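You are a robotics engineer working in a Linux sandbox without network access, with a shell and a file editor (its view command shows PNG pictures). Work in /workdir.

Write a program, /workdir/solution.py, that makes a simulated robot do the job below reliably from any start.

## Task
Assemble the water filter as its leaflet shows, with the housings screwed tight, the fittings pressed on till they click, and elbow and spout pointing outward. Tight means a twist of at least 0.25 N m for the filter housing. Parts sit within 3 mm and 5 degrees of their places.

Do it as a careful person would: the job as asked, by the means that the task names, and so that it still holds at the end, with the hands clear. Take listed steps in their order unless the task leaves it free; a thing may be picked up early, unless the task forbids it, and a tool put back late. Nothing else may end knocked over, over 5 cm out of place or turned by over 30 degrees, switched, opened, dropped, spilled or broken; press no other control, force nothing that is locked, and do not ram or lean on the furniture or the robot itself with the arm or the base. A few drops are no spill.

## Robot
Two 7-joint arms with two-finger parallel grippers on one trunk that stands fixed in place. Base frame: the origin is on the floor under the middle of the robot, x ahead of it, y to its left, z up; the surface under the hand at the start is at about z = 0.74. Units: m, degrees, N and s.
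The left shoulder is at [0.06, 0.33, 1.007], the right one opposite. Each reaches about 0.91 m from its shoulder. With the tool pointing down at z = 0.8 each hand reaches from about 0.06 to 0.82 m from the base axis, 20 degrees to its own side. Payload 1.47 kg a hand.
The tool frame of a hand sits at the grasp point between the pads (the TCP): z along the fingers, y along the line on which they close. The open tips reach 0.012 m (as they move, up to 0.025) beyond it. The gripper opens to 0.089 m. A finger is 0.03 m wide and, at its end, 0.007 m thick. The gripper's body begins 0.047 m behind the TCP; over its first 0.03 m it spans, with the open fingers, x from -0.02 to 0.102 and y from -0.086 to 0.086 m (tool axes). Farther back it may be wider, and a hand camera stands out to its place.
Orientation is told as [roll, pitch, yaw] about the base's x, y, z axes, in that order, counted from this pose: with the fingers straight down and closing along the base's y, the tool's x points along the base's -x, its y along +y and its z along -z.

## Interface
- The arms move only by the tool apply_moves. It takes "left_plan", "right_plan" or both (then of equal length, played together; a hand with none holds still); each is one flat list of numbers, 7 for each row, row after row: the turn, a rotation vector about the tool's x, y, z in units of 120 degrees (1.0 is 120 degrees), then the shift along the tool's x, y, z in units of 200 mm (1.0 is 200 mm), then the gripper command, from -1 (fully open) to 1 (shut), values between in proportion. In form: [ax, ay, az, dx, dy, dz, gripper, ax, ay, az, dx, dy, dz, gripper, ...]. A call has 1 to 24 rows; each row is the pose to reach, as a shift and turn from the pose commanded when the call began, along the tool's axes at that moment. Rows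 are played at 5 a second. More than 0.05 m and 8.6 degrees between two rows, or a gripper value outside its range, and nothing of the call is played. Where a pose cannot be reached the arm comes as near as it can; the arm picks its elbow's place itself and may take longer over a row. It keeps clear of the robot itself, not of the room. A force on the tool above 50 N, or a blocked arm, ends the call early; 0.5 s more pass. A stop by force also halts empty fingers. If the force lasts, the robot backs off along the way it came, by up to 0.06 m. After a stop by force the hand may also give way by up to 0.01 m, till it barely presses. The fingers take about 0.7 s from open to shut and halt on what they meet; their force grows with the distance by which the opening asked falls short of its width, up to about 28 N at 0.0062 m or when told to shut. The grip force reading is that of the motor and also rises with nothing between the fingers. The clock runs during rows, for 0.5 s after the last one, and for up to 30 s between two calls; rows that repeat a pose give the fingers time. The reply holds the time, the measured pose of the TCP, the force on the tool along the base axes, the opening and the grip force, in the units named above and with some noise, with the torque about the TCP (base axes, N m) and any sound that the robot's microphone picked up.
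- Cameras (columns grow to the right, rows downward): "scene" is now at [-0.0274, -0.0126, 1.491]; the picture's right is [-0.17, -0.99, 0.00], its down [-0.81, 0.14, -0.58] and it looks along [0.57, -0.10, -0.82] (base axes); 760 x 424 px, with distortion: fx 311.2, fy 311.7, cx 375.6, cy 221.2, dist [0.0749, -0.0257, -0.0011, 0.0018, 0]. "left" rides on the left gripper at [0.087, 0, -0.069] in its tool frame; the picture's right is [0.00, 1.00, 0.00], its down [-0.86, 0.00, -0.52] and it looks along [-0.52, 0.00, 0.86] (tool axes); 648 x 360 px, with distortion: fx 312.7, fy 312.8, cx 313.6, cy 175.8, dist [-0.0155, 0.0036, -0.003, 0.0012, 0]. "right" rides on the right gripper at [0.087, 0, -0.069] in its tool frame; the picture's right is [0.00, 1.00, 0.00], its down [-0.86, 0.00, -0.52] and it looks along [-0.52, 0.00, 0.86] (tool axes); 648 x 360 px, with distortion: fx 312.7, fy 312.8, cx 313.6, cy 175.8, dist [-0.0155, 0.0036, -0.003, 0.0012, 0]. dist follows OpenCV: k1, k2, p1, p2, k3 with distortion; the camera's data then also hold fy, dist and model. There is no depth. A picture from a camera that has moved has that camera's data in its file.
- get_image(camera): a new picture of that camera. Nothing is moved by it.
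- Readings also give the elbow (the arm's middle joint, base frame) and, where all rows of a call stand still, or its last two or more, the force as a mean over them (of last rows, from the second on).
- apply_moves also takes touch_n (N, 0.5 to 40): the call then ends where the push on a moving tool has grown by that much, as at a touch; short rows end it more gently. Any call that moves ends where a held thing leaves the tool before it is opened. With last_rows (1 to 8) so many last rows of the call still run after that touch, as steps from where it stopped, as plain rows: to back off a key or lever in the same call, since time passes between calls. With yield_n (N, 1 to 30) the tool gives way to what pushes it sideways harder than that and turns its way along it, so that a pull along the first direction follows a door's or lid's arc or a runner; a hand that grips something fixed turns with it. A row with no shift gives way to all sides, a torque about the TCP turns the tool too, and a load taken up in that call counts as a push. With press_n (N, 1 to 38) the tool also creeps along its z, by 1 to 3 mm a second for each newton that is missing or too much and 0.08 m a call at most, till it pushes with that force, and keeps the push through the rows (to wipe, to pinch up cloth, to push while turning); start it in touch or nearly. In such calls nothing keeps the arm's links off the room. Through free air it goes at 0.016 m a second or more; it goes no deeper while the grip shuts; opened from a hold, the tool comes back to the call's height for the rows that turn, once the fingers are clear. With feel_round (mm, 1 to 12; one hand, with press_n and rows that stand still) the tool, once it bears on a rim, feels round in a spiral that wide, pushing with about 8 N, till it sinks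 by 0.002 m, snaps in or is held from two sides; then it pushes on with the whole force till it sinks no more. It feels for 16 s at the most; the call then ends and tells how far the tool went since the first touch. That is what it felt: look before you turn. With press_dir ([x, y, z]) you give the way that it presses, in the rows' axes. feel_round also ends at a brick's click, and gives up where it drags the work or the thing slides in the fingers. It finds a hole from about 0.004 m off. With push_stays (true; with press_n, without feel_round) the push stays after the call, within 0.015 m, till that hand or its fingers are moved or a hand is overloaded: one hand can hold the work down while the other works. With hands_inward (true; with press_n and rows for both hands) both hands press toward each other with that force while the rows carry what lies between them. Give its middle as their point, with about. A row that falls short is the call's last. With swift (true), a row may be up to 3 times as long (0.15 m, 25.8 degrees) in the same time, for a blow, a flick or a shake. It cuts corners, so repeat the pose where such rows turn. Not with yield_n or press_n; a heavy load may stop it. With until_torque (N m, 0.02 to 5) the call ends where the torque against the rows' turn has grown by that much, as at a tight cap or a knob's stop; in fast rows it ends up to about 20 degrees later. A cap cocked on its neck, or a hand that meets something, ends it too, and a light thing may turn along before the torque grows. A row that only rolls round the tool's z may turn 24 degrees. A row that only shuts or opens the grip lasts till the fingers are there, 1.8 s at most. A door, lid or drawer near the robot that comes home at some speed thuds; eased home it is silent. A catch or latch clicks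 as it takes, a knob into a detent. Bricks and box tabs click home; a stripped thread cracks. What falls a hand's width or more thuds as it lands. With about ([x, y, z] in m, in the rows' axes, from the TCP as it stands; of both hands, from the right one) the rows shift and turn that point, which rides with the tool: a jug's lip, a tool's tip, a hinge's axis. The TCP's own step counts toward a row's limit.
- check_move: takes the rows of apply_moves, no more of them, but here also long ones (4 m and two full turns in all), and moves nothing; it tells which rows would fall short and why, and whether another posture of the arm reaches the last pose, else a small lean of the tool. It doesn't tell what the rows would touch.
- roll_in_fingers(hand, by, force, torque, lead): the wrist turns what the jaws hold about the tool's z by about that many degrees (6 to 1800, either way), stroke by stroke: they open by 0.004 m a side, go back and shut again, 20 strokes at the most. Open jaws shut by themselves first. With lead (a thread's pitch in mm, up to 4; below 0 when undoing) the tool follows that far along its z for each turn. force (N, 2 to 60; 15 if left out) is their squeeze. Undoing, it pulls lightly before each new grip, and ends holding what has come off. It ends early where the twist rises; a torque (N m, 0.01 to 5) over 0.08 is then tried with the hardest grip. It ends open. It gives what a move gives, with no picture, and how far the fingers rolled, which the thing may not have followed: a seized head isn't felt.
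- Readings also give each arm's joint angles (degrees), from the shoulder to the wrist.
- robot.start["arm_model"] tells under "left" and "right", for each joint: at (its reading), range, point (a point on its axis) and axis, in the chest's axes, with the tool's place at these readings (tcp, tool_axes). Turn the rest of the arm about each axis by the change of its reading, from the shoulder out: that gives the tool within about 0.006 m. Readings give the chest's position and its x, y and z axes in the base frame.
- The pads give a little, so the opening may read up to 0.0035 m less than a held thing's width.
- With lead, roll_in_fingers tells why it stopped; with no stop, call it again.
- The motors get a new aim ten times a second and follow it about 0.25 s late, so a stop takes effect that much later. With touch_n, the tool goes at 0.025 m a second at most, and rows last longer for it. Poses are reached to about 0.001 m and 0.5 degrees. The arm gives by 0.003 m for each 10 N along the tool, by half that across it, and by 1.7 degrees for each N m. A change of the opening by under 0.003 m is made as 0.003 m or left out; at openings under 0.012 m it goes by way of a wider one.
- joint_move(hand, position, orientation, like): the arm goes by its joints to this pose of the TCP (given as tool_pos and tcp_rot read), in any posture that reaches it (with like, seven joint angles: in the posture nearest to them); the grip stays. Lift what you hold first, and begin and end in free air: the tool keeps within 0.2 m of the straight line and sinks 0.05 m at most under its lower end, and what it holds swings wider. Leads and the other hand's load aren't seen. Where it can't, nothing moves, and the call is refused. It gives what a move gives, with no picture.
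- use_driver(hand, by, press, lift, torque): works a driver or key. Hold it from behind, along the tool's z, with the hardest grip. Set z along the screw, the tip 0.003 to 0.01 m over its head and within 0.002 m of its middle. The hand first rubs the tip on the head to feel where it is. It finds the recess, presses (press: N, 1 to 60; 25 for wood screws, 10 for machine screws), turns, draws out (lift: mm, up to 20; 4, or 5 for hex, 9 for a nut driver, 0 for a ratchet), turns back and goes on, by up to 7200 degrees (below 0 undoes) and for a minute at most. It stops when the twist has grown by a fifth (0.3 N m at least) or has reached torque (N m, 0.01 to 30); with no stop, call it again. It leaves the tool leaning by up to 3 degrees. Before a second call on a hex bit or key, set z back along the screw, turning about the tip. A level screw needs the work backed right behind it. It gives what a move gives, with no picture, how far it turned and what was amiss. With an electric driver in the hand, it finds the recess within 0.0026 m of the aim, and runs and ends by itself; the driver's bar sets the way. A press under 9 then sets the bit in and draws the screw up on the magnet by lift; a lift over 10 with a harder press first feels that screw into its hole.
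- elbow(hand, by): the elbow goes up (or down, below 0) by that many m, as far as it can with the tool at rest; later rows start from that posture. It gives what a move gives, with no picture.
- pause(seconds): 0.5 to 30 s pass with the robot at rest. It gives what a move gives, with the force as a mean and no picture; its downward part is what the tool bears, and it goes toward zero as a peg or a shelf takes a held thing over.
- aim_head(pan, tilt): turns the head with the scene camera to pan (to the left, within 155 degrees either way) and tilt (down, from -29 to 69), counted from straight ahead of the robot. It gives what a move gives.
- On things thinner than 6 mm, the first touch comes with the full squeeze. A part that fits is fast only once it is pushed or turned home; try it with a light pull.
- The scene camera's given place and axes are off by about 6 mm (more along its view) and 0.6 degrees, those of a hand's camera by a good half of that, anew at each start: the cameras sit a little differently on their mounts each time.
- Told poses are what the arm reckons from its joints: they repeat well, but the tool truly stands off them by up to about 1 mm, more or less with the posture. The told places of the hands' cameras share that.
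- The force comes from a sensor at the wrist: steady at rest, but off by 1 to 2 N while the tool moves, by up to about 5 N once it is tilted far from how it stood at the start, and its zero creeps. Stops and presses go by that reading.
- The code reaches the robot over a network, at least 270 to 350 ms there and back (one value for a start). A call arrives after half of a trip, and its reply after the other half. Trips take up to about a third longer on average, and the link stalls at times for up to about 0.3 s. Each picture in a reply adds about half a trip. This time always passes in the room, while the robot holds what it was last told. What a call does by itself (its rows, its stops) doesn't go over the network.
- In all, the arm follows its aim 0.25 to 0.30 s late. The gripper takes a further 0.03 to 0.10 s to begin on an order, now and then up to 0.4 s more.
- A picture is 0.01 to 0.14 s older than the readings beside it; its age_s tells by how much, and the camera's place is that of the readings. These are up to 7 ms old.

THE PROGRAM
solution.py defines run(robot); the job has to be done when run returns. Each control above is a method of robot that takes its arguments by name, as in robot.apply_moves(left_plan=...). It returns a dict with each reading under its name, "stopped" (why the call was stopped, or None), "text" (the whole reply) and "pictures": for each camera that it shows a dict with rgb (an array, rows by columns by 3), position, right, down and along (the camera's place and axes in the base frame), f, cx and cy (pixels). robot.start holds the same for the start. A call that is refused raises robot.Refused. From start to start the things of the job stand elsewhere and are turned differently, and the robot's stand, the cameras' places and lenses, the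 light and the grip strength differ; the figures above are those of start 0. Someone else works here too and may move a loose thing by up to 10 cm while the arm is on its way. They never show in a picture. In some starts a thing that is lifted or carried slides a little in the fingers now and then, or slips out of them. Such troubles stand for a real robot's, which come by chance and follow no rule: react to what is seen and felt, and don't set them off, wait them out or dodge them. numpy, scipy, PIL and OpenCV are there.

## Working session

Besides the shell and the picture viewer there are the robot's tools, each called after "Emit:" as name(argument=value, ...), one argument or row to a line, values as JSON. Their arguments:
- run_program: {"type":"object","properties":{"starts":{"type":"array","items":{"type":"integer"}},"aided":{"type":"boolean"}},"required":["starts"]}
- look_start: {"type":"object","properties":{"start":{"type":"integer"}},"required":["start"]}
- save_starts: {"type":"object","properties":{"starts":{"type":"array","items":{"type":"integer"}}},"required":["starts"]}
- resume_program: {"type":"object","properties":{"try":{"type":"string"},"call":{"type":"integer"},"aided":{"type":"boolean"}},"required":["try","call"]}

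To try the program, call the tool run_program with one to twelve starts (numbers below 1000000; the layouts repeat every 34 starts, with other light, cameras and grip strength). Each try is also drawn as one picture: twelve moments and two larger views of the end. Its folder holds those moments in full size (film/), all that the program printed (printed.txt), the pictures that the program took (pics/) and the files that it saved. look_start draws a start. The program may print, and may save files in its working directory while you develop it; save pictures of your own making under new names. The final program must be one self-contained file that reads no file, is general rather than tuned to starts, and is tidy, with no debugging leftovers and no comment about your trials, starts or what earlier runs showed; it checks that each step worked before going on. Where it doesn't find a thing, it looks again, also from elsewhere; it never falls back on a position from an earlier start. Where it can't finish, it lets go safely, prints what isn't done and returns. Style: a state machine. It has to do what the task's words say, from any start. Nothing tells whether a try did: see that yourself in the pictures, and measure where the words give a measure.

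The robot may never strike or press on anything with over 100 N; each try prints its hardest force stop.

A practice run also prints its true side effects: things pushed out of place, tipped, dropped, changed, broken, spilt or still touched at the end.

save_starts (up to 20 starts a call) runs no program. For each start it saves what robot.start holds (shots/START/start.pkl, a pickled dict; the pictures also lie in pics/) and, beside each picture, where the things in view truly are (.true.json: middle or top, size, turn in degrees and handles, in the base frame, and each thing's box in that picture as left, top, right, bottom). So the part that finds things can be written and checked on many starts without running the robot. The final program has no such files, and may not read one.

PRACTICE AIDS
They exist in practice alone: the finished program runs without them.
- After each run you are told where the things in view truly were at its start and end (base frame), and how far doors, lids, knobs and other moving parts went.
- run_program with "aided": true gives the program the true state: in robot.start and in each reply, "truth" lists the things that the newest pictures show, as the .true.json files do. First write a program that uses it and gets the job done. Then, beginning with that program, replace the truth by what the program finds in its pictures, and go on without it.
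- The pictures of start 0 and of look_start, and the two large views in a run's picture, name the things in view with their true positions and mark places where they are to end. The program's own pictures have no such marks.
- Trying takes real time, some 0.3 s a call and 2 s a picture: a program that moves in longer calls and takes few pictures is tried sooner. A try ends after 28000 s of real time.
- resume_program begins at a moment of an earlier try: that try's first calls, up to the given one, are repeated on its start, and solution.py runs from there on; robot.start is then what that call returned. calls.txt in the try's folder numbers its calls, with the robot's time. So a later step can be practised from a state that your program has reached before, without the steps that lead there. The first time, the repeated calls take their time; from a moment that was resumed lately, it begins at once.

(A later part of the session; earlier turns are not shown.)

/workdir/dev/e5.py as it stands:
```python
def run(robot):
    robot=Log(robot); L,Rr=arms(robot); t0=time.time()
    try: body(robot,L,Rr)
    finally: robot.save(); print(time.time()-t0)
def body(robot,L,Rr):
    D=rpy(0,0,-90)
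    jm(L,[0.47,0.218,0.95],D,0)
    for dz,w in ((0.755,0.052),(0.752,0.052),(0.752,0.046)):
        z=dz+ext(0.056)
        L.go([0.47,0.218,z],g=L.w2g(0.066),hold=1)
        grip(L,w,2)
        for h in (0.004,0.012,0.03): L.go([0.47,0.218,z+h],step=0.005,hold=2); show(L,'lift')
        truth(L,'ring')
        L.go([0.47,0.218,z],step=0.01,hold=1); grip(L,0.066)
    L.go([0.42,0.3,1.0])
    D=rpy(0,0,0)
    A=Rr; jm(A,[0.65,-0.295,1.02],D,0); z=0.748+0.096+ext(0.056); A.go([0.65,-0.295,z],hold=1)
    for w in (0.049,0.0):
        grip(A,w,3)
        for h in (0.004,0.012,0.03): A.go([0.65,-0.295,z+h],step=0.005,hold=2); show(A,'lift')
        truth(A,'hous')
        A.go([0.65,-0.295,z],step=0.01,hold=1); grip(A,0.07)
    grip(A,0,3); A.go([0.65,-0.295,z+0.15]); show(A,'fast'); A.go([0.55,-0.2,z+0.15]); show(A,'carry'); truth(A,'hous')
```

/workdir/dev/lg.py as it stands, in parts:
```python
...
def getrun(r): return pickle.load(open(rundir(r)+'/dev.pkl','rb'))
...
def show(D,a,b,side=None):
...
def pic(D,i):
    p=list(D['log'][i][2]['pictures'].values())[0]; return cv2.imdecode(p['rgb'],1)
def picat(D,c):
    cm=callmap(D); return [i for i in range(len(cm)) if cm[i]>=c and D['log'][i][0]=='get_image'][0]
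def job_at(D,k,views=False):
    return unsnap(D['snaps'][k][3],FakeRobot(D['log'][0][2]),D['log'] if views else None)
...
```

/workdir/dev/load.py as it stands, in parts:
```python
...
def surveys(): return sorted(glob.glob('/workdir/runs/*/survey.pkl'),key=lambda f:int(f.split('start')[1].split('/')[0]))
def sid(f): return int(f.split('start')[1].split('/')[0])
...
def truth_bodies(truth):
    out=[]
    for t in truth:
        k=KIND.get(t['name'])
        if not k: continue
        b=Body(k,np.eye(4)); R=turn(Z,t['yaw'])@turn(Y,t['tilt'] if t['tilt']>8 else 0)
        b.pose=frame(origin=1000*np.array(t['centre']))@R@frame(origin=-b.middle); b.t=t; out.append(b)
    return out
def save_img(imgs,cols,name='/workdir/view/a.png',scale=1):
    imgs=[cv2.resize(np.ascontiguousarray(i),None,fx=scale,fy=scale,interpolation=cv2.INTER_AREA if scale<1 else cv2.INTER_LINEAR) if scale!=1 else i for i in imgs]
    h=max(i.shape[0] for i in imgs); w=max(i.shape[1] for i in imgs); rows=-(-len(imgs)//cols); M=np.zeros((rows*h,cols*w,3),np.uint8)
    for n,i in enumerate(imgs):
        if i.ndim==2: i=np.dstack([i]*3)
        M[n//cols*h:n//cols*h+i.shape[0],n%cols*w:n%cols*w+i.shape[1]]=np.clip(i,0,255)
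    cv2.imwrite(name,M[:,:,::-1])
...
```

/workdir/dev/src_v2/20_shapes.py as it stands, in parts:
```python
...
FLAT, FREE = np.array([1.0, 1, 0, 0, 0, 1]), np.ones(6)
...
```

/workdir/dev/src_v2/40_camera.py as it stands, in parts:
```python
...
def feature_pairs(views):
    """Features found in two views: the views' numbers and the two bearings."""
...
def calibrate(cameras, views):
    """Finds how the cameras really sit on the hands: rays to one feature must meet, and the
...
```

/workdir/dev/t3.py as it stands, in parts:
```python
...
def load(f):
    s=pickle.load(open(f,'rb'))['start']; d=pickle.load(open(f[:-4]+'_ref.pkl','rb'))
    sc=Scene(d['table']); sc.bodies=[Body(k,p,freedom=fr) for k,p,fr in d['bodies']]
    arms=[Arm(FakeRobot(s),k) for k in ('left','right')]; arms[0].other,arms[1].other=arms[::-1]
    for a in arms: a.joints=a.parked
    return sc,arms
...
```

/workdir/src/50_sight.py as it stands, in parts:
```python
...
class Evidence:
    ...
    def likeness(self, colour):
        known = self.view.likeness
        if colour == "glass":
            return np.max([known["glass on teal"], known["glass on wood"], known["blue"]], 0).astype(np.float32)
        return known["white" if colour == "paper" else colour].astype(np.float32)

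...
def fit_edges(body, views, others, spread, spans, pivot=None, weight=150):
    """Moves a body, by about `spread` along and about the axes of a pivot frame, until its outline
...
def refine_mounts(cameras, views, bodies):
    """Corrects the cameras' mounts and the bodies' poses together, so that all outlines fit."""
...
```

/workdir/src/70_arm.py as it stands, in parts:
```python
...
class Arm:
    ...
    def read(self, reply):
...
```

View /workdir/runs/020_start48/film.png

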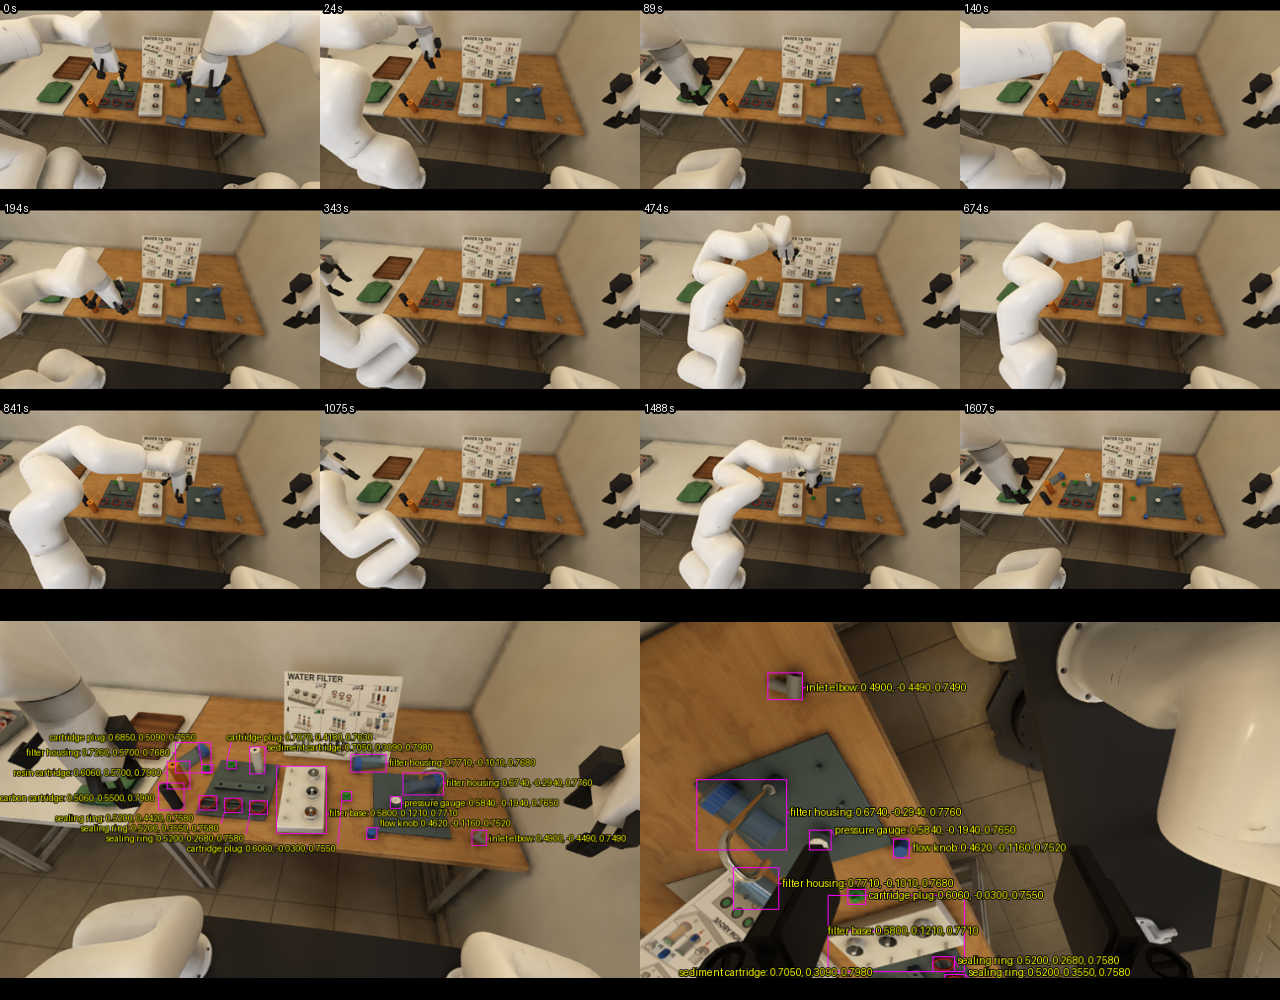

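```bash
cd /workdir && cat src/40_camera.py; cat dev/survey_prog.py; cat dev/t1.py dev/ref.py
```

```text
# --------------------------------------------------------------------------------------------
# Pictures
# --------------------------------------------------------------------------------------------

# Each colour as log(R/G), log(B/G) and log(G), counted from the table's wood: mean, then spread.
COLOURS = {
    "wood": ((0.0, 0.0, -0.03), (0.04, 0.05, 0.2)),
    "teal": ((-0.395, 0.49, -0.42), (0.035, 0.04, 0.26)),
    "white": ((-0.275, 0.44, 0.33), (0.03, 0.045, 0.24)),
    "black": ((-0.21, 0.47, -1.36), (0.07, 0.08, 0.27)),
    "grey": ((-0.255, 0.44, -0.14), (0.05, 0.06, 0.27)),
    "orange": ((0.29, -0.52, -0.43), (0.09, 0.12, 0.32)),
    "red": ((0.79, 0.36, -1.0), (0.16, 0.08, 0.3)),
    "green": ((-1.02, -0.32, -0.08), (0.15, 0.11, 0.24)),
    "blue": ((-0.59, 0.95, -0.45), (0.17, 0.13, 0.34)),
    "glass on teal": ((-0.47, 0.65, -0.36), (0.06, 0.06, 0.22)),
    "glass on wood": ((-0.33, 0.49, -0.23), (0.09, 0.11, 0.17)),
}


def mount_from(errors):
    """The correction of a camera's told pose, from six errors counted in their usual sizes."""
    return frame(origin=3 * errors[..., :3]) @ spin(0.35 * errors[..., 3:])


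class Camera:
    """A hand camera, with the errors of its mount and the colour in which it sees the table."""

    def __init__(self, picture):
        self.matrix = np.array([[picture["f"], 0, picture["cx"]],
                                [0, picture.get("fy", picture["f"]), picture["cy"]], [0, 0, 1]])
        self.height, self.width = picture["rgb"].shape[:2]
        self.maps = cv2.initUndistortRectifyMap(self.matrix, np.array(picture.get("dist", np.zeros(5)), float),
                                                None, self.matrix, (self.width, self.height), cv2.CV_32FC1)
        self.errors = np.zeros(6)
        self.wood = None

    @property
    def errors(self):
        return self._errors

    @errors.setter
    def errors(self, errors):
        self._errors, self.mount = errors, mount_from(errors)


class View:
    """One picture, free of distortion, with the place from which it was taken."""

    def __init__(self, camera, picture, opening):
        self.camera, self.opening = camera, opening
        self.rgb = cv2.remap(picture["rgb"], *camera.maps, cv2.INTER_CUBIC, borderMode=cv2.BORDER_REPLICATE)
        axes = np.transpose([picture["right"], picture["down"], picture["along"]])
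        self.told = frame(Rotation.from_matrix(axes).as_matrix(), 1000 * np.array(picture["position"]))
        self.tool = self.told @ inverse(CAMERA_IN_TOOL)
        self.fingers = finger_body(self.tool, opening)
        self.smooth = cv2.GaussianBlur(np.sqrt(self.rgb.astype(np.float32) + 8), (0, 0), 0.6)
        self.likeness, self.likeliest = {}, None

    def tints(self):
        red, green, blue = np.moveaxis(2 * np.log(self.smooth), -1, 0)
        return np.dstack([red - green, blue - green, green])

    def weigh_colours(self):
        """Works out the log-likelihood of each colour at each pixel.  The exposure differs from
        picture to picture, so it is taken from the wood or the boards in view."""
        tints, gains = self.tints() - self.camera.wood, []
        for name in ("wood", "teal"):
            offsets = tints[::3, ::3].reshape(-1, 3) - COLOURS[name][0]
            gains.append(offsets[(norm(offsets[:, :2]) < 0.08) & (np.abs(offsets[:, 2]) < 0.6)])
        gains = np.vstack([gains[0], gains[1][::4], np.zeros((100, 3))])
        tints -= np.median(gains, 0).astype(np.float32)
        for name, (mean, spread) in COLOURS.items():
            distance = np.sum(((tints - np.float32(mean)) / np.float32(spread)) ** 2, -1)
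            self.likeness[name] = (-5.5 * np.log1p(distance / 8) - np.sum(np.log(spread))).astype(np.float16)
        self.likeliest = np.max([np.float32(likeness) for likeness in self.likeness.values()], 0)

    @property
    def pose(self):
        return self.told @ self.camera.mount

    @property
    def eye(self):
        return self.pose[:3, 3]

    def project(self, points):
        pose = self.pose
        seen = (points - pose[:3, 3]) @ (pose[:3, :3] @ self.camera.matrix.T)
        return np.where(seen[..., 2:] > 10, seen[..., :2] / np.maximum(seen[..., 2:], 10), -1e4)

    def shows(self, pixels, border=2):
        return ((pixels > border) & (pixels < np.array([self.camera.width, self.camera.height]) - 1 - border)).all(-1)

    def look_up(self, picture, pixels):
        """A map's values at the nearest pixels; those outside the picture get its border's."""
        column = np.clip(pixels[..., 0] + 0.5, 0, self.camera.width - 1).astype(int)
        return picture[np.clip(pixels[..., 1] + 0.5, 0, self.camera.height - 1).astype(int), column]

    def paint(self, picture, points, value, grow=0):
        """Fills the convex outline of some points."""
        depth = (points - self.eye) @ self.pose[:3, 2]
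        if (depth > 20).sum() > 2:
            hull = cv2.convexHull(np.clip(self.project(points[depth > 20]), -9000, 9000).astype(np.float32))
            cv2.fillConvexPoly(picture, np.int32(hull * 16), value, shift=4)
            if grow:
                cv2.polylines(picture, [np.int32(hull * 16)], True, value, 2 * grow, shift=4)

    def bearings(self, pixels):
        return np.c_[pixels, np.ones(len(pixels))] @ inverse(self.camera.matrix).T

    def rays(self, pixels):
        return self.bearings(pixels) @ self.pose[:3, :3].T


def crossing(eye_a, ray_a, eye_b, ray_b):
    """Where pairs of rays meet, and the angle in radians by which they miss each other."""
    ray_a, ray_b, between = unit(ray_a), unit(ray_b), eye_b - eye_a
    normal = np.cross(ray_a, ray_b)
    size = norm(normal) + 1e-9
    far_a, far_b = (np.sum(np.cross(between, ray) * normal, -1) / size ** 2 for ray in (ray_b, ray_a))
    points = (eye_a + ray_a * far_a[:, None] + eye_b + ray_b * far_b[:, None]) / 2
    return points, np.sum(between * normal, -1) / size / np.hypot(far_a, far_b)


def feature_pairs(views):
    """Features found in two views: the views' numbers and the two bearings."""
    sift, matcher, features, pairs = cv2.SIFT_create(1500, contrastThreshold=0.015), cv2.BFMatcher(), [], []
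    for view in views:
        spots, looks = sift.detectAndCompute(cv2.cvtColor(view.rgb, cv2.COLOR_RGB2GRAY), None)
        features.append((view.bearings(np.reshape([spot.pt for spot in spots], (-1, 2)) - 0.25), looks))
    for (i, (ways_a, looks_a)), (j, (ways_b, looks_b)) in itertools.combinations(enumerate(features), 2):
        if min(len(ways_a), len(ways_b)) > 2 and norm(views[i].eye - views[j].eye) > 40:
            pairs += [(i, j, *ways_a[best.queryIdx], *ways_b[best.trainIdx])
                      for best, second in matcher.knnMatch(looks_a, looks_b, 2) if best.distance < 0.75 * second.distance]
    return np.reshape(pairs, (-1, 8))


def calibrate(cameras, views):
    """Finds how the cameras really sit on the hands: rays to one feature must meet, and the
    features of the table top must lie at its height."""
    told = np.array([view.told for view in views])
    owner = np.array([cameras.index(view.camera) for view in views])

    def meet(errors, pairs):
        poses = told @ mount_from(errors.reshape(-1, 6))[owner]
        a, b = poses[pairs[:, 0].astype(int)], poses[pairs[:, 1].astype(int)]
        points, miss = crossing(a[:, :3, 3], np.einsum("nij,nj->ni", a[:, :3, :3], pairs[:, 2:5]),
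                                b[:, :3, 3], np.einsum("nij,nj->ni", b[:, :3, :3], pairs[:, 5:8]))
        return points[:, 2] - TABLE, miss * cameras[0].matrix[0, 0]

    def misfit(errors):
        height, miss = meet(errors, pairs)
        return np.r_[miss, 0.15 * height[on_table]]

    errors, pairs = np.zeros(6 * len(cameras)), feature_pairs(views)
    height, miss = meet(errors, pairs)
    pairs = pairs[(np.abs(miss) < 10) & (height > -25) & (height < 300)]
    on_table = np.zeros(len(pairs), bool)
    for scale in (2.0, 0.5, 0.4, 0.3):
        errors = least_misfit(misfit, errors, scale, 0.4)
        height, miss = meet(errors, pairs)
        heights = np.arange(-7, 7, 0.25)
        level = heights[np.argmax(np.exp(-(height[np.abs(miss) < 0.6, None] - heights) ** 2 / 4).sum(0))]
        on_table = (np.abs(miss) < 0.6) & (np.abs(height - level) < 2.5) & (scale < 1)
    for camera, own in zip(cameras, errors.reshape(-1, 6)):
        camera.errors = own


def find_wood(camera, views):
    """Takes the warmest large patch of colour under the camera for the table's wood."""
    floor = grid(np.arange(420, 800, 6), np.arange(-500, 500, 6), [TABLE])
    tints = np.vstack([view.look_up(view.tints(), view.project(floor))[view.shows(view.project(floor))]
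                       for view in views if view.camera is camera])
    warmth = tints[:, 0] - tints[:, 1]
    camera.wood = np.median(tints[np.abs(warmth - np.percentile(warmth, 85)) < 0.15], 0)


def least_misfit(misfit, values, scale, noise, rounds=5):
    """Robust Gauss-Newton.  The values are counted in spreads about their expected zero."""
    for _ in range(rounds):
        residual = misfit(values)
        weight = 1 / np.sqrt(1 + (residual / scale) ** 2) / noise
        slope = np.stack([misfit(values + step) - residual for step in 1e-4 * np.eye(len(values))], 1) * 1e4
        slope *= weight[:, None]
        values = values - np.linalg.solve(slope.T @ slope + np.eye(len(values)), slope.T @ (residual * weight) + values)
    return values
import pickle,time
def run(robot):
    out=dict(start=robot.start,views=[])
    def pose(r,side): return frame(Rotation.from_euler('xyz',r[side+'_tcp_rot'],degrees=True).as_matrix(),1000*np.array(r[side+'_tool_pos']))@TOOL_DOWN
    ch={s:Chain(robot.start,s) for s in ('left','right')}
    def go(side,G):
        q,st=ch[side].solve(G[None]); assert np.isfinite(st[0])
        return robot.joint_move(hand=side,position=(G[:3,3]/1000).tolist(),orientation=Rotation.from_matrix((G@TOOL_DOWN)[:3,:3]).as_euler('xyz',degrees=True).tolist(),like=q[0].tolist())
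    V=[((600,380,740),470,30,36),((570,370,740),440,82,33),((440,300,740),440,180,33),((590,160,740),440,-90,33),((700,90,740),440,-60,27)]
    def park(side,sg): return go(side,shift(270,sg*370,1130)@turn(Z,sg*-70)@TOOL_DOWN)
    park('right',-1)
    for side,sg in (('left',1),('right',-1)):
        for t,d,a,l in V:
            r=go(side,looking_at((t[0],t[1]*sg,t[2]),d,a*sg,l))
            p=robot.get_image(camera=side)
            out['views'].append((side,r,p))
            if r['stopped']: print(r['stopped'])
        if side=='left': park(side,sg)
    pickle.dump(out,open('survey.pkl','wb'))
exec(open('/workdir/dev/ref.py').read())
def test(f):
    t0=time.time(); s,cams,views=prep(f); scene=Scene(find_table(views))
    T=[Body(k,p) for k,p,fr in pickle.load(open(f[:-4]+'_ref.pkl','rb'))['bodies']]
    def err(b):
        x=min([x for x in T if x.kind==b.kind or x.kind[-5:]==b.kind[-5:]=='board'],key=lambda x:norm(x.pose[:3,3]-b.pose[:3,3]) if b.kind in FURNISHINGS else norm(x.centre-b.centre))
        a=angle_between(x.pose[:3,2],b.pose[:3,2])
        if b.kind in TWO_ENDED: a=min(a,180-a)
        if b.kind in SIDED: a=norm(rotation_vector(x.pose@inverse(b.pose)))
        return norm(x.pose[:3,3]-b.pose[:3,3]) if b.kind in FURNISHINGS else norm(x.centre-b.centre),a
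    conv=convincing
    def spy(o):
        print('S',sid(f),o.body.kind.replace(' ','_'),int(conv(o)),'%.2f %.2f %.2f'%o[:3],'%.1f %.1f'%err(o.body)); return conv(o)
    globals()['convincing']=spy
    scene.take_stock(views,[*FURNISHINGS,*TWO_ENDED])
    refine_mounts(list(cams.values()),views,[b for b in scene.bodies if b.kind!='leaflet'])
    scene.take_stock(views)
    globals()['convincing']=conv
    if scene.missing(): print('M',sid(f),scene.missing(),scene.hints)
    print('T',sid(f),time.time()-t0,flush=True)
    pickle.dump(dict(table=scene.table,errors={k:c.errors for k,c in cams.items()},bodies=[(b.kind,b.pose,b.freedom) for b in scene.bodies]),open(f[:-4]+'_found.pkl','wb'))
for f in surveys()[int(sys.argv[1])::2]:
    if len(sys.argv)<3 or str(sid(f)) in sys.argv[2:]: test(f)
# reference poses for each survey, from truth centres + edge fits
exec(open('/workdir/dev/load.py').read())
def edge_merit(b,views,others,span=2):
    m=[]
    for v in views:
        f=edge_profiles(b,v,others,span)
        if f:
            t,tr=nearest_edges(f[3],np.zeros(len(f[3]))); m.append(tr*np.exp(-t**2/2/0.6**2))
    return np.concatenate(m).mean() if m else 0
def make(f):
    s,cams,views=prep(f); table=find_table(views); known=[]
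    known+=[search('leaflet',views,table,known)[0].body]
    T=truth_bodies(s['truth'])
    known+=[b for b in T if b.kind=='base']
    boards=sorted([o.body for o in search('spout board',views,table,known,2)],key=lambda b:-b.centre[1])
    known+=[Body('ring board',boards[0].pose),boards[1]]
    T=[b for b in T if b.kind!='base']
    flat=[b for b in T if b.t['tilt']<3]
    for b in flat: b.freedom=FLAT
    for b in known+flat: fit_edges(b,views,[o for o in known+flat if o is not b],b.freedom*3)
    known+=flat
    refine_mounts(list(cams.values()),views,known[1:])
    for b in T:
        if b in flat: continue
        c=b.centre; t=b.t['tilt']; C=[]
        near=sorted([v for v in views if v.shows(v.project(c[None]))[0]],key=lambda v:norm(v.eye-c))[:5]
        for a in range(0,360,10):
            Rs=[turn(Z,a)@turn(Y,tt) for tt in {t,180-t}]
            if b.kind=='elbow': Rs=[R@turn(Z,q) for R in Rs for q in (90,-90,45,-45,135,-135)]
            for R in Rs:
                b.pose=frame(origin=c)@R@frame(origin=-b.middle); C.append((edge_merit(b,near,[],3),b.pose))
        best=[]
        for m,p in sorted(C,key=lambda x:-x[0])[:8]:
            b.pose=p; best.append((fit_edges(b,views,known,np.array([1.5,1.5,.7,5,5,5])),b.pose))
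        b.pose=max(best,key=lambda x:x[0])[1]; known.append(b)
    C=[]
    for a in range(0,360,8):
        b=Body('spout',known[3].pose@SPOUT_HOLDER@turn(Z,a),freedom=FLAT); C.append((edge_merit(b,views,known,3),a,b))
    m,a,b=max(C,key=lambda c:c[0]); sup=fit_edges(b,views,known,np.array([2,2,.3,1.5,1.5,5])); known.append(b)
    print(sid(f),'spout',a,round(sup,2),(inverse(known[3].pose)@b.pose)[:3,3],round(tilt(b.pose),1),flush=True)
    pickle.dump(dict(table=table,errors={k:c.errors for k,c in cams.items()},bodies=[(b.kind,b.pose,b.freedom) for b in known]),open(f[:-4]+'_ref.pkl','wb'))
def load_ref(f,colours=False):
    s,cams,views=prep(f) if colours else load_survey(f); d=pickle.load(open(f[:-4]+'_ref.pkl','rb'))
    for k in cams: cams[k].errors=d['errors'][k]
    return s,cams,views,d['table'],[Body(k,p,freedom=fr) for k,p,fr in d['bodies']]
if __name__=='__main__' and sys.argv[0].endswith('ref.py'):
    for f in surveys()[int(sys.argv[1])::2]:
        if not os.path.exists(f[:-4]+'_ref.pkl'): make(f)
```

```bash
cd /workdir && cat > /tmp/a.py <<'EOF'
exec(open('/workdir/dev/lg.py').read())
D=getrun('020_start48'); job=job_at(D,1,True)
print(job.scene.table,[a.camera.wood*100 for a in job.arms],[a.camera.errors for a in job.arms])
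ims=[]
for v in job.views:
    wood = v.likeness["wood"] > np.maximum(v.likeliest - 0.1, 1)
    im=v.rgb.copy(); im[wood&(np.indices(wood.shape).sum(0)%6<2)]=(255,0,255); ims.append(im)
save_img(ims,3,scale=0.6)
EOF
python /tmp/a.py
```

```text
[[ 405. -125.]
 [1175.  665.]] [array([ 39.2, -64.1, 466.9], dtype=float32), array([ 35.2, -61.3, 466.5], dtype=float32)] [array([ 0.2, -0.2,  1.5,  1. , -0.4, -0.6]), array([ 0.5,  0. , -1.7, -0.6,  0.8, -0.1])]
```

View /workdir/view/a.png

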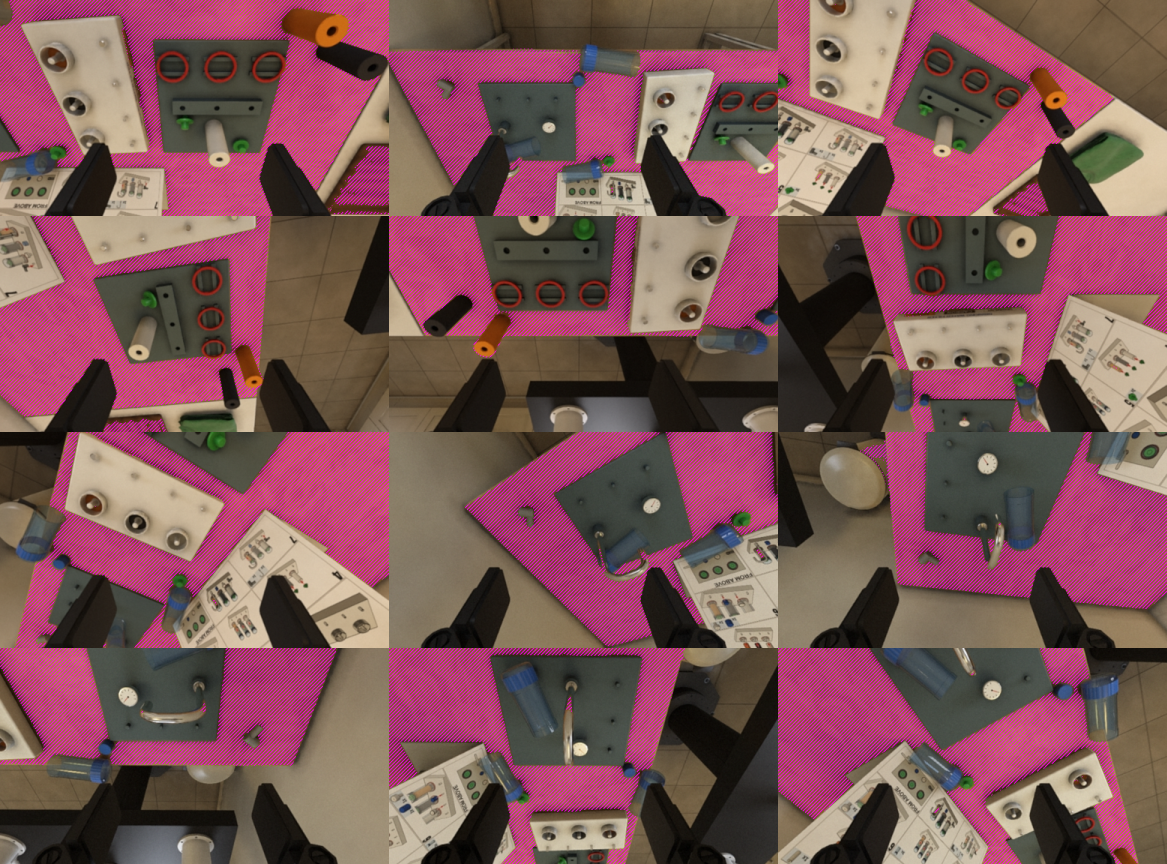

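```bash
cd /workdir && cat > /tmp/a.py <<'EOF'
exec(open('/workdir/dev/lg.py').read())
for f in surveys():
    d=pickle.load(open(f[:-4]+'_ref.pkl','rb')); c=pickle.load(open(f[:-4]+'_cal.pkl','rb'))
    print(sid(f),d['table'].ravel(),np.ptp(d['table'],axis=0),[np.round((d['errors'][k]-c[k])*[3,3,3,.35,.35,.35],1).tolist() for k in c])
for r in ('020_start46','020_start47','020_start48'):
    D=getrun(r); job=job_at(D,1,True); print(r,job.scene.table.ravel())
    cams=[a.camera for a in job.arms]; views=job.views
    for v in views: v.camera=cams[v.side=='right']
    print(' after refine',[c.errors for c in cams])
    calibrate(cams,views); print(' sift',[c.errors for c in cams])
    P=feature_pairs(views); own=np.array([v.side=='right' for v in views]); print(' pairs',len(P),Counter((int(own[int(p[0])]),int(own[int(p[1])])) for p in P))
    T=truth_bodies(D['log'][0][2]['truth']); flat=[b for b in T if b.t['tilt']<3]
    for b in flat: b.freedom=FLAT
    print(' sup',[(b.kind,round(float(fit_edges(b,views,[o for o in flat if o is not b],b.freedom*3,(5,3,2))),2)) for b in flat])
    for _ in range(3):
        refine_mounts(cams,views,flat); print(' ref',[c.errors for c in cams])
    print(' sup',[(b.kind,round(float(fit_edges(b,views,[o for o in flat if o is not b],b.freedom*3,(5,3,2))),2),b.centre-1000*np.array(b.t['centre'])) for b in flat])
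EOF
python /tmp/a.py
```

```text
34 [ 305. -710. 1090.  520.] [ 785. 1230.] [[0.6, 0.5, -1.6, -0.1, -0.1, -0.0], [1.1, 3.0, -1.6, 0.3, -0.1, -0.0]]
35 [ 350. -660. 1140.  575.] [ 790. 1235.] [[-0.3, 0.7, -0.4, 0.0, 0.1, -0.0], [0.5, 2.3, -1.4, 0.2, -0.0, -0.1]]
36 [ 500. -610. 1250.  625.] [ 750. 1235.] [[-0.8, 0.2, -0.9, -0.1, 0.1, 0.1], [1.0, 1.9, -2.0, 0.2, -0.1, 0.1]]
37 [ 300. -615. 1095.  620.] [ 795. 1235.] [[0.4, 1.3, -0.7, 0.1, -0.1, 0.2], [1.1, 0.3, -0.3, -0.0, -0.1, -0.0]]
38 [ 400. -610. 1190.  620.] [ 790. 1230.] [[-0.2, 1.5, -1.2, 0.2, 0.0, 0.0], [1.0, 0.9, -0.5, 0.1, -0.2, -0.0]]
39 [ 305. -810. 1090.  425.] [ 785. 1235.] [[0.2, 1.1, -0.2, 0.1, -0.0, 0.1], [0.2, 0.2, 0.3, 0.1, -0.0, 0.1]]
40 [ 405. -610. 1190.  625.] [ 785. 1235.] [[0.1, 0.3, -1.2, 0.0, -0.0, -0.0], [0.6, 0.7, -1.5, 0.0, -0.1, 0.0]]
41 [ 350. -660. 1140.  570.] [ 790. 1230.] [[0.1, 1.2, -1.2, 0.1, -0.0, -0.0], [1.0, 2.5, -1.3, 0.3, -0.2, 0.1]]
42 [ 400. -610. 1190.  625.] [ 790. 1235.] [[-0.1, -0.5, -1.5, -0.1, -0.0, 0.1], [0.3, 1.3, -2.5, 0.0, -0.1, -0.0]]
43 [ 405. -615. 1195.  620.] [ 790. 1235.] [[-0.4, 1.0, -1.3, 0.1, 0.1, -0.0], [0.4, 0.3, -1.1, -0.1, -0.0, -0.0]]
44 [ 350. -660. 1140.  575.] [ 790. 1235.] [[-0.3, 0.2, -0.8, 0.0, 0.1, -0.0], [0.6, 0.5, -2.6, -0.1, -0.0, -0.2]]
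45 [ 255. -760. 1040.  470.] [ 785. 1230.] [[-1.3, 0.6, -0.0, 0.1, 0.2, 0.0], [-0.2, 1.5, -1.3, 0.1, 0.1, -0.2]]
020_start46 [ 400. -610. 1195.  625.]
 after refine [array([-0.3,  0.5,  0.5, -0.4,  0.4, -2.5]), array([ 0.8,  0.5,  2. ,  0.5,  0. , -1.7])]
 sift [array([-0.6,  0.6,  0.6, -0.3,  0.8, -2.3]), array([-0.3,  0.3,  2.8,  0.6,  1. , -1.1])]
 pairs 3323 Counter({(0, 0): 1191, (0, 1): 1163, (1, 1): 750, (1, 0): 219})
 sup [('base', 0.54), ('ring', 0.87), ('sediment', 0.91), ('plug', 0.82), ('ring', 0.86), ('carbon', 0.98), ('plug', 0.84), ('ring', 0.83), ('resin', 0.94), ('plug', 0.67), ('gauge', 0.62), ('knob', 0.63)]
 ref [array([-0.3,  0.5,  0.5, -0.3,  0.4, -2.5]), array([ 0.4,  1. ,  1.8,  0.9,  0.1, -1.6])]
 ref [array([-0.3,  0.5,  0.5, -0.3,  0.4, -2.5]), array([ 0.4,  1. ,  1.8,  0.9,  0.1, -1.6])]
 ref [array([-0.3,  0.5,  0.5, -0.3,  0.4, -2.5]), array([ 0.4,  1. ,  1.7,  0.9,  0.1, -1.6])]
 sup [('base', 0.58, array([0.8, 1.5, 0. ])), ('ring', 0.87, array([-1.7,  1. ,  0. ])), ('sediment', 0.92, array([-1.,  1.,  0.])), ('plug', 0.84, array([-0.9,  1. ,  0. ])), ('ring', 0.88, array([-0.7,  1. ,  0. ])), ('carbon', 0.98, array([-1.3,  1.9,  0. ])), ('plug', 0.85, array([-0.9,  1. ,  0. ])), ('ring', 0.83, array([-0.6,  1. ,  0. ])), ('resin', 0.95, array([-1.3,  0.7,  0. ])), ('plug', 0.7, array([0.4, 0.9, 0. ])), ('gauge', 0.88, array([1.6, 1. , 0. ])), ('knob', 0.81, array([0.6, 0.8, 0. ]))]
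020_start47 [ 400. -610. 1185.  625.]
 after refine [array([-0.3, -0.6, -2.3, -1.6,  0.3,  1. ]), array([-0.1,  1.1, -0.4, -0.3, -1.3, -0.7])]
 sift [array([-0.2, -1. , -1.6, -1.7,  0.3,  1. ]), array([-0.3,  0.6,  0.1, -0.5, -1.2, -0.4])]
 pairs 3903 Counter({(0, 0): 1433, (0, 1): 1329, (1, 1): 920, (1, 0): 221})
 sup [('base', 0.48), ('ring', 0.81), ('sediment', 0.91), ('plug', 0.81), ('ring', 0.82), ('carbon', 0.82), ('plug', 0.81), ('ring', 0.85), ('resin', 0.69), ('gauge', 0.83), ('knob', 0.83)]
 ref [array([-0.3, -0.7, -2.2, -1.5,  0.3,  1. ]), array([-0. ,  1. , -0.2, -0.3, -1.4, -0.8])]
 ref [array([-0.3, -0.7, -2.2, -1.5,  0.3,  1. ]), array([-0. ,  1. , -0.2, -0.3, -1.4, -0.8])]
 ref [array([-0.3, -0.7, -2.2, -1.5,  0.3,  1. ]), array([-0. ,  1. , -0.2, -0.3, -1.4, -0.8])]
 sup [('base', 0.62, array([-1.1,  0.1,  0. ])), ('ring', 0.82, array([-1.5,  0.2,  0. ])), ('sediment', 0.93, array([-1.3, -0.4, -0. ])), ('plug', 0.82, array([-1.5, -0.6,  0. ])), ('ring', 0.84, array([-1.4,  0.2,  0. ])), ('carbon', 0.96, array([-0.6,  0.3, -0. ])), ('plug', 0.8, array([-1.7, -0.5,  0. ])), ('ring', 0.84, array([-1.1,  0.1,  0. ])), ('resin', 0.87, array([-1.6,  0.4,  0. ])), ('gauge', 0.9, array([-0.6,  1.3,  0. ])), ('knob', 0.91, array([-0.8,  0.6,  0. ]))]
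020_start48 [ 405. -125. 1175.  665.]
 after refine [array([ 0.2, -0.2,  1.5,  1. , -0.4, -0.6]), array([ 0.5,  0. , -1.7, -0.6,  0.8, -0.1])]
 sift [array([ 0.2, -1.2,  2.9,  0.7, -0.5, -0.5]), array([ 0.4, -0.5, -0.8, -0.5,  0.4, -0.3])]
 pairs 3603 Counter({(0, 0): 1289, (0, 1): 1052, (1, 1): 990, (1, 0): 272})
 sup [('base', 0.27), ('ring', 0.53), ('sediment', 0.61), ('plug', 0.59), ('ring', 0.47), ('carbon', 0.62), ('ring', 0.47), ('resin', 0.56), ('plug', 0.32), ('gauge', 0.44), ('knob', 0.46)]
 ref [array([ 0.1, -0. ,  0.9,  0.8, -0.3, -0.5]), array([ 0.7,  1.2, -2.3,  0.5,  0.2, -0.6])]
 ref [array([ 0.3,  0.1,  0.5,  0.9, -0.5, -0.6]), array([ 0.7,  1. , -3.2, -0.1,  0.2, -0.5])]
 ref [array([ 0.3,  0.2,  0.4,  0.9, -0.5, -0.6]), array([ 0.7,  1.1, -3.3, -0.1,  0.2, -0.5])]
 sup [('base', 0.57, array([-1. , -0.6,  0. ])), ('ring', 0.76, array([-1.3,  0.8,  0. ])), ('sediment', 0.9, array([-1.1,  0.4, -0. ])), ('plug', 0.72, array([-1.7,  0.1,  0. ])), ('ring', 0.77, array([-1.4,  0.5,  0. ])), ('carbon', 0.9, array([-1.4,  0.6,  0. ])), ('ring', 0.78, array([-1.6, -0. ,  0. ])), ('resin', 0.88, array([-1.5,  0.7,  0. ])), ('plug', 0.64, array([-1.2, -0.6,  0. ])), ('gauge', 0.89, array([-0.9, -0.2,  0. ])), ('knob', 0.83, array([-1.2, -0.8,  0. ]))]
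```

```bash
cd /workdir && grep -il ring dev/e*.py dev/m*.py /tmp/*.py 2>/dev/null; ls -lt /tmp/*.py | head -20; for r in 004_start0 005_start0 006_start31 007_start31 017_start31 018_start31 019_start31; do echo "-- $r"; grep -i -m6 ring runs/$r/printed.txt | cut -c1-200; done
```

```text
dev/e4.py
dev/e5.py
dev/e6.py
dev/e7.py
dev/eng0.py
dev/m2.py
/tmp/ringtest.py
-rw-r--r-- 1 agent agent 1320 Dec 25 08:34 /tmp/a.py
-rw-r--r-- 1 agent agent   13 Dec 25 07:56 /tmp/ls2.py
-rw-r--r-- 1 agent agent 1236 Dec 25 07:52 /tmp/e.py
-rw-r--r-- 1 agent agent  839 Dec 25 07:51 /tmp/r2.py
-rw-r--r-- 1 agent agent  526 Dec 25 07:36 /tmp/r1.py
-rw-r--r-- 1 agent agent 1893 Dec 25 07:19 /tmp/ringtest.py
-rw-r--r-- 1 agent agent 1020 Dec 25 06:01 /tmp/d.py
-- 004_start0
-- 005_start0
-- 006_start31
-- 007_start31
-- 017_start31
-- 018_start31
-- 019_start31
```

```bash
cd /workdir && cat /tmp/ringtest.py; grep -n -i -B1 -A6 ring dev/e5.py | cut -c1-200 | head -50; for r in 007_start31 008_start31 009_start65 019_start31; do echo "-- $r"; head -c 900 runs/$r/printed.txt; done
```

```text
def run(robot):
    spy=Spy(robot); job=Job(spy); a=job.arms[0]
    def say(t): print(t,a.pose[:3,3],a.force,'w%.1f'%(a.width))
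    def shot(n):
        cv2.imwrite(n+'.png',a.look().rgb[:,:,::-1])
        r=[t for t in DEV['truth'] if 'ring' in t['name'] and norm(1000*np.array(t['centre'])-a.pose[:3,3])<130]
        t=min(r,key=lambda t:norm(1000*np.array(t['centre'])-a.pose[:3,3])); print('   ',t['centre'],t['tilt'],t['yaw'],'in tool',point_of(inverse(a.pose),1000*np.array(t['centre']))); return t
    a.other.swing_to(a.other.parked)
    for k,(y,lean,off,cy) in enumerate(((218,0,2.5,92),(305,10,-2.5,5),(392,18,0,-82))):
      try:
        G=shift(-18.35)@turn(Y,-lean)@turn(Z,90)@TOOL_DOWN@shift(y=0,z=-tip_depth(9))
        G=G@shift(y=4.6*np.sign(-G[0,1]))
        T=shift(470,y,756)@G; S=shift(602+off,cy,776)@turn(Z,-25)@G
        a.set_opening(22); a.swing_to(a.posture(backed(T,60))); a.feel(backed(T,-3),3); say('down'); print('   depth',(inverse(T)@a.pose)[:3,3])
        a.set_opening(0); a.rest(); say('shut')
        a.move(raised(T,70)); say('up'); shot('r%d_0'%k)
        for _ in range(2): a.swing_to(a.posture(raised(T,150)@turn(Z,40))); a.swing_to(a.posture(raised(S,80)))
        a.move(raised(S,30));say('swung'); shot('r%d_1'%k)
        a.feel(S,3,1.6); say('on'); a.set_opening(18); a.move(backed(S,80)); t=shot('r%d_2'%k)
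        if t['tilt']>5:
            c=1000*np.array(t['centre']); az=-25+(180 if off>0 else 0)
            H=shift(602,cy,796)@turn(Z,az)@shift(30)@turn(Z,90 if off>0 else -90)@TOOL_DOWN@shift(z=-tip_depth(0))
            a.set_opening(0); a.move(raised(H,40)); a.feel(raised(H,-2),2); say('tamp1'); H=shift(*(point_of(turn(Z,az),(3,0,0))))@H
            a.feel(raised(H,-13),5); say('tamp2'); a.move(raised(H,60)); shot('r%d_3'%k)
      except Mishap as e: print(e); a.move(raised(a.pose,50))
    pickle.dump(DEV, open('dev.pkl', 'wb'))
12-        for h in (0.004,0.012,0.03): L.go([0.47,0.218,z+h],step=0.005,hold=2); show(L,'lift')
13:        truth(L,'ring')
14-        L.go([0.47,0.218,z],step=0.01,hold=1); grip(L,0.066)
15-    L.go([0.42,0.3,1.0])
16-    D=rpy(0,0,0)
17-    A=Rr; jm(A,[0.65,-0.295,1.02],D,0); z=0.748+0.096+ext(0.056); A.go([0.65,-0.295,z],hold=1)
18-    for w in (0.049,0.0):
19-        grip(A,w,3)
-- 007_start31
hover: t30.9 p [470.0, 218.0, 830.3] e [0.0, 0.0, 0.3] r [-0.1, 0.1, -89.8] F [0.45, -0.24, -0.57] T [0.01, 0.0, 0.0] w 69.9 g 0.0 
down: t33.0 p [470.0, 217.4, 776.6] e [0.0, -0.6, 0.0] r [-0.1, 0.1, -89.9] F [0.35, -0.15, -0.43] T [0.0, 0.02, 0.0] w 69.9 g 0.0 
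grip0.059: t34.8 p [470.0, 217.4, 776.7] e [0.0, -0.6, 0.1] r [-0.1, 0.1, -89.8] F [0.1, -0.03, -0.15] T [0.0, 0.01, 0.0] w 58.8 g 0.1 
grip0.055: t36.7 p [470.0, 217.4, 776.7] e [0.0, -0.6, 0.1] r [-0.1, 0.1, -89.8] F [0.09, -0.01, -0.18] T [0.0, 0.01, 0.0] w 55.6 g 1.2 
grip0.052: t38.9 p [470.0, 217.5, 776.7] e [0.0, -0.5, 0.1] r [-0.1, 0.1, -89.8] F [0.01, 0.03, 0.13] T [-0.01, 0.02, -0.01] w 52.0 g 2.0 
lift: t41.3 p [470.0, 217.7, 860.2] e [0.0, -0.3, 0.2] r [-0.1, 0.1, -89.8] F [-0.17, 0.09, 0.04] T [0.01, 0.03, 0.0] w 51.2 g 0.1 
   truth [([0.47, 0.392, 0.758], -90.0, 0), ([0.47, 0.305, 0.758], -90.0, 0), ([0.468, 0.219-- 008_start31
grip0.052: t10.1 p [469.5, 217.7, 776.2] e [-0.5, -0.3, -0.4] r [-0.1, 0.0, -90.0] F [-0.29, -0.09, 0.23] T [0.02, -0.02, 0.0] w 52.5 g 0.6 
lift: t11.5 p [469.5, 217.9, 780.5] e [-0.5, -0.1, -0.1] r [-0.1, 0.0, -90.0] F [-0.1, -0.1, -0.22] T [0.01, 0.0, 0.0] w 52.5 g 1.0 
lift: t13.2 p [469.5, 217.8, 788.1] e [-0.5, -0.2, -0.5] r [-0.1, 0.0, -90.0] F [-0.12, -0.09, -0.23] T [0.02, -0.01, 0.0] w 52.0 g 0.0 
lift: t15.3 p [470.3, 217.5, 806.5] e [0.3, -0.5, -0.1] r [-0.1, 0.0, -90.0] F [-0.11, -0.21, -0.19] T [0.03, -0.01, 0.0] w 52.0 g 0.1 
   truth [([0.47, 0.392, 0.758], -90.0, 0), ([0.47, 0.305, 0.758], -90.0, 0), ([0.47, 0.218, 0.758], -90.0, 0)]
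grip0.066: t19.9 p [470.4, 217.7, 784.1] e [0.4, -0.3, 7.5] r [-0.3, 0.0, -90.0] F [-0.11, -0.16, 0.15] T [0.03, 0.01, 0.0] w 65.5 g 0.0 
grip0.052: t22.9 p [469.9, 217.6, 773.5] e [-0.1, -0.4, -0.1] r [0.0, 0.0, -90.0] F [0.01, -0.05, 0.02]-- 009_start65
grip0.068: t14.8 [470.2, 218.0, 950.1] F [-0.1, 0.4, 0.1] Tz 0.0 w 68.1 g 0.0 
grip0.048: t19.0 [469.8, 218.2, 774.6] F [-0.2, 0.1, 0.3] Tz -0.01 w 48.3 g 0.8 
lift: t20.5 [469.8, 218.2, 778.8] F [0.2, 0.3, 0.2] Tz -0.01 w 48.8 g 1.6 
lift: t22.9 [469.9, 218.0, 804.7] F [-0.0, 0.2, -0.3] Tz -0.02 w 48.1 g 0.1 
   truth [([0.47, 0.392, 0.758], -90.0, 0), ([0.47, 0.305, 0.758], -90.0, 0), ([0.47, 0.218, 0.758], -90.0, 0)]
grip0.068: t25.2 [469.9, 218.0, 804.6] F [0.0, 0.1, -0.4] Tz -0.01 w 68.1 g 0.1 
grip0.04: t28.4 [469.5, 218.2, 774.7] F [-0.0, 0.1, 0.0] Tz 0.0 w 39.1 g 1.2 
lift: t29.9 [470.4, 218.2, 778.7] F [-0.1, 0.1, -0.1] Tz 0.0 w 39.6 g 1.8 
lift: t32.3 [470.1, 218.3, 804.2] F [0.1, 0.2, -0.3] Tz 0.0 w 38.4 g 0.0 
   truth [([0.47, 0.392, 0.758], -90.0, 0), ([0.47, 0.305, 0.758], -90.0, 0), ([0.47, 0.218, 0.758], -90.0, 0)]
down: t36.0 [447.1, 304.5, 782.0] F [0.4, 0.0, 0.1] Tz --- 019_start31
     ! 4 apply_moves {'touch_n': 3} ['stopped in row 16 (left hand): the force on the tool changed by as much as was asked']
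down [447.3 217.3 781.5] [ 0.  -0.1  0.2] w21.6
   depth [ 0.7 -0.2  0.1]
shut [447.1 217.3 781.6] [-0.1 -0.1  0.1] w9.1
up [446.9 218.5 851.2] [-0.1 -0.2 -0.3] w9.1
    [0.47, 0.218, 0.828] 1 -92.0 in tool [  0.5 -23.   22.8]
swung [584.  102.2 831.9] [ 0.2  0.  -0.1] w9.1
    [0.605, 0.092, 0.809] 1 -117.0 in tool [  0.3 -23.4  23. ]
     ! 17 apply_moves {'touch_n': 3} ['stopped in row 10 (left hand): the force on the tool changed by as much as was asked']
on [583.8 101.9 820. ] [-0.1  0.3  0.3] w9.1
    [0.604, 0.092, 0.79] 24 -118.0 in tool [ -0.3 -22.1  91.3]
     ! 25 apply_moves {'touch_n': 2} ['stopped in row 11 (left hand): the force on the tool changed by as much as was asked']
tamp1 [574.8 104.2 824.8] [-0.4  0.  -0.1] w0.0
     ! 26 apply_moves {'touch
```

```bash
cd /workdir && for r in 019_start31 019_start65 019_start99; do echo "-- $r"; grep -E -A1 '^(on|tamp2|tamp1)' runs/$r/printed.txt | grep -v '!' | grep -v '^--' | cut -c1-100; done; cat > /tmp/a.py <<'EOF'
exec(open('/workdir/dev/lg.py').read())
D=getrun('020_start46'); show(D,236,243)
ims=[]
for c in (237,243,264):
    i=picat(D,c); ims.append(cv2.resize(pic(D,i)[60:300,180:460],None,fx=1.5,fy=1.5,interpolation=cv2.INTER_CUBIC))
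save_img(ims,3)
EOF
python /tmp/a.py
```

```text
-- 019_start31
on [583.8 101.9 820. ] [-0.1  0.3  0.3] w9.1
    [0.604, 0.092, 0.79] 24 -118.0 in tool [ -0.3 -22.1  91.3]
tamp1 [574.8 104.2 824.8] [-0.4  0.  -0.1] w0.0
tamp2 [573.1 106.8 816.2] [-0.2  0.6  0.4] w0.0
    [0.605, 0.091, 0.791] 26 -116.0 in tool [ 1.9 34.7 89.9]
on [574.7  15.4 817.9] [-0.1  0.1  0.2] w0.0
    [0.605, 0.091, 0.791] 26 -116.0 in tool [-79.9   5.5  88.8]
tamp1 [608.2   3.4 866.4] [-0.1  0.3 -0.2] w0.0
tamp2 [607.9   4.1 865.5] [ 0.   0.3 -0.3] w0.0
on [574.5 -69.5 816.4] [-0.1 -0.1  0. ] w9.6
    [0.602, -0.082, 0.788] 12 -113.0 in tool [  0.4 -26.1 100. ]
tamp1 [629.6 -93.5 819.3] [-0.2  0.   0.2] w0.0
tamp2 [631.3 -96.  811.2] [0.  0.5 1.3] w0.0
    [0.602, -0.082, 0.787] 9 -112.0 in tool [ -0.9 -32.8  93.9]
-- 019_start65
on [584.2 101.6 819.2] [0.3 0.2 0.3] w9.2
    [0.604, 0.092, 0.79] 23 -115.0 in tool [ -0.4 -22.5  91.4]
tamp1 [575.2 104.2 825.6] [0.  0.2 0. ] w0.0
tamp2 [573.9 104.5 822.5] [-1.7  0.1  1.4] w0.0
    [0.604, 0.092, 0.791] 26 -112.0 in tool [ 1.  34.4 89.2]
on [574.2  16.7 817.3] [0.4 0.  0.1] w0.0
    [0.604, 0.092, 0.791] 26 -112.0 in tool [-79.6   7.5  89.1]
tamp1 [608.3   2.6 866.3] [ 1.  -0.1  0.1] w0.0
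tamp2 [606.9   1.8 865. ] [ 0.2  0.  -0.2] w0.0
on [574.2 -69.3 815.9] [0.4 0.2 0.2] w9.7
    [0.602, -0.082, 0.789] 14 -114.0 in tool [ -0.7 -26.2  98.3]
tamp1 [629.3 -95.6 819.6] [ 0.2  0.  -0.3] w0.0
tamp2 [631.5 -96.1 815.4] [ 2.3 -0.2  0.4] w0.0
    [0.602, -0.082, 0.789] 16 -114.0 in tool [ -0.9 -31.3  91.5]
-- 019_start99
on [583.7 101.8 819.4] [-0.1 -0.1  0.2] w9.2
    [0.604, 0.091, 0.791] 26 -120.0 in tool [  1.1 -22.8  90.2]
tamp1 [574.5 105.  819.3] [ 0.1  0.2 -0.2] w0.0
tamp2 [574.  106.  815.2] [0.1 0.  0.4] w0.0
    [0.605, 0.09, 0.791] 26 -118.0 in tool [-0.7 36.1 89.9]
on [574.3  15.8 817.2] [ 0.2  0.  -0.1] w0.0
    [0.605, 0.09, 0.791] 26 -118.0 in tool [-79.2   4.9  88.7]
tamp1 [608.3   1.9 866.9] [-0.2  0.  -0.4] w0.0
tamp2 [608.3   1.7 866.7] [ 0.1  0.2 -0.2] w0.0
on [574.3 -69.1 815.7] [0.1 0.3 0. ] w9.7
    [0.602, -0.082, 0.79] 16 -116.0 in tool [  0.  -25.8  98.2]
tamp1 [629.4 -94.5 819.4] [0.2 0.  0.4] w0.0
tamp2 [631.6 -95.  815.4] [ 2.6 -0.1  0.5] w0.0
    [0.602, -0.082, 0.789] 15 -116.0 in tool [  0.1 -31.3  91.9]Traceback (most recent call last):
  File "/tmp/a.py", line 2, in <module>
    D=getrun('020_start46'); show(D,236,243)
                             ~~~~^^^^^^^^^^^
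  File "<string>", line 21, in show
UnboundLocalError: cannot access local variable 'last' where it is not associated with a value
```

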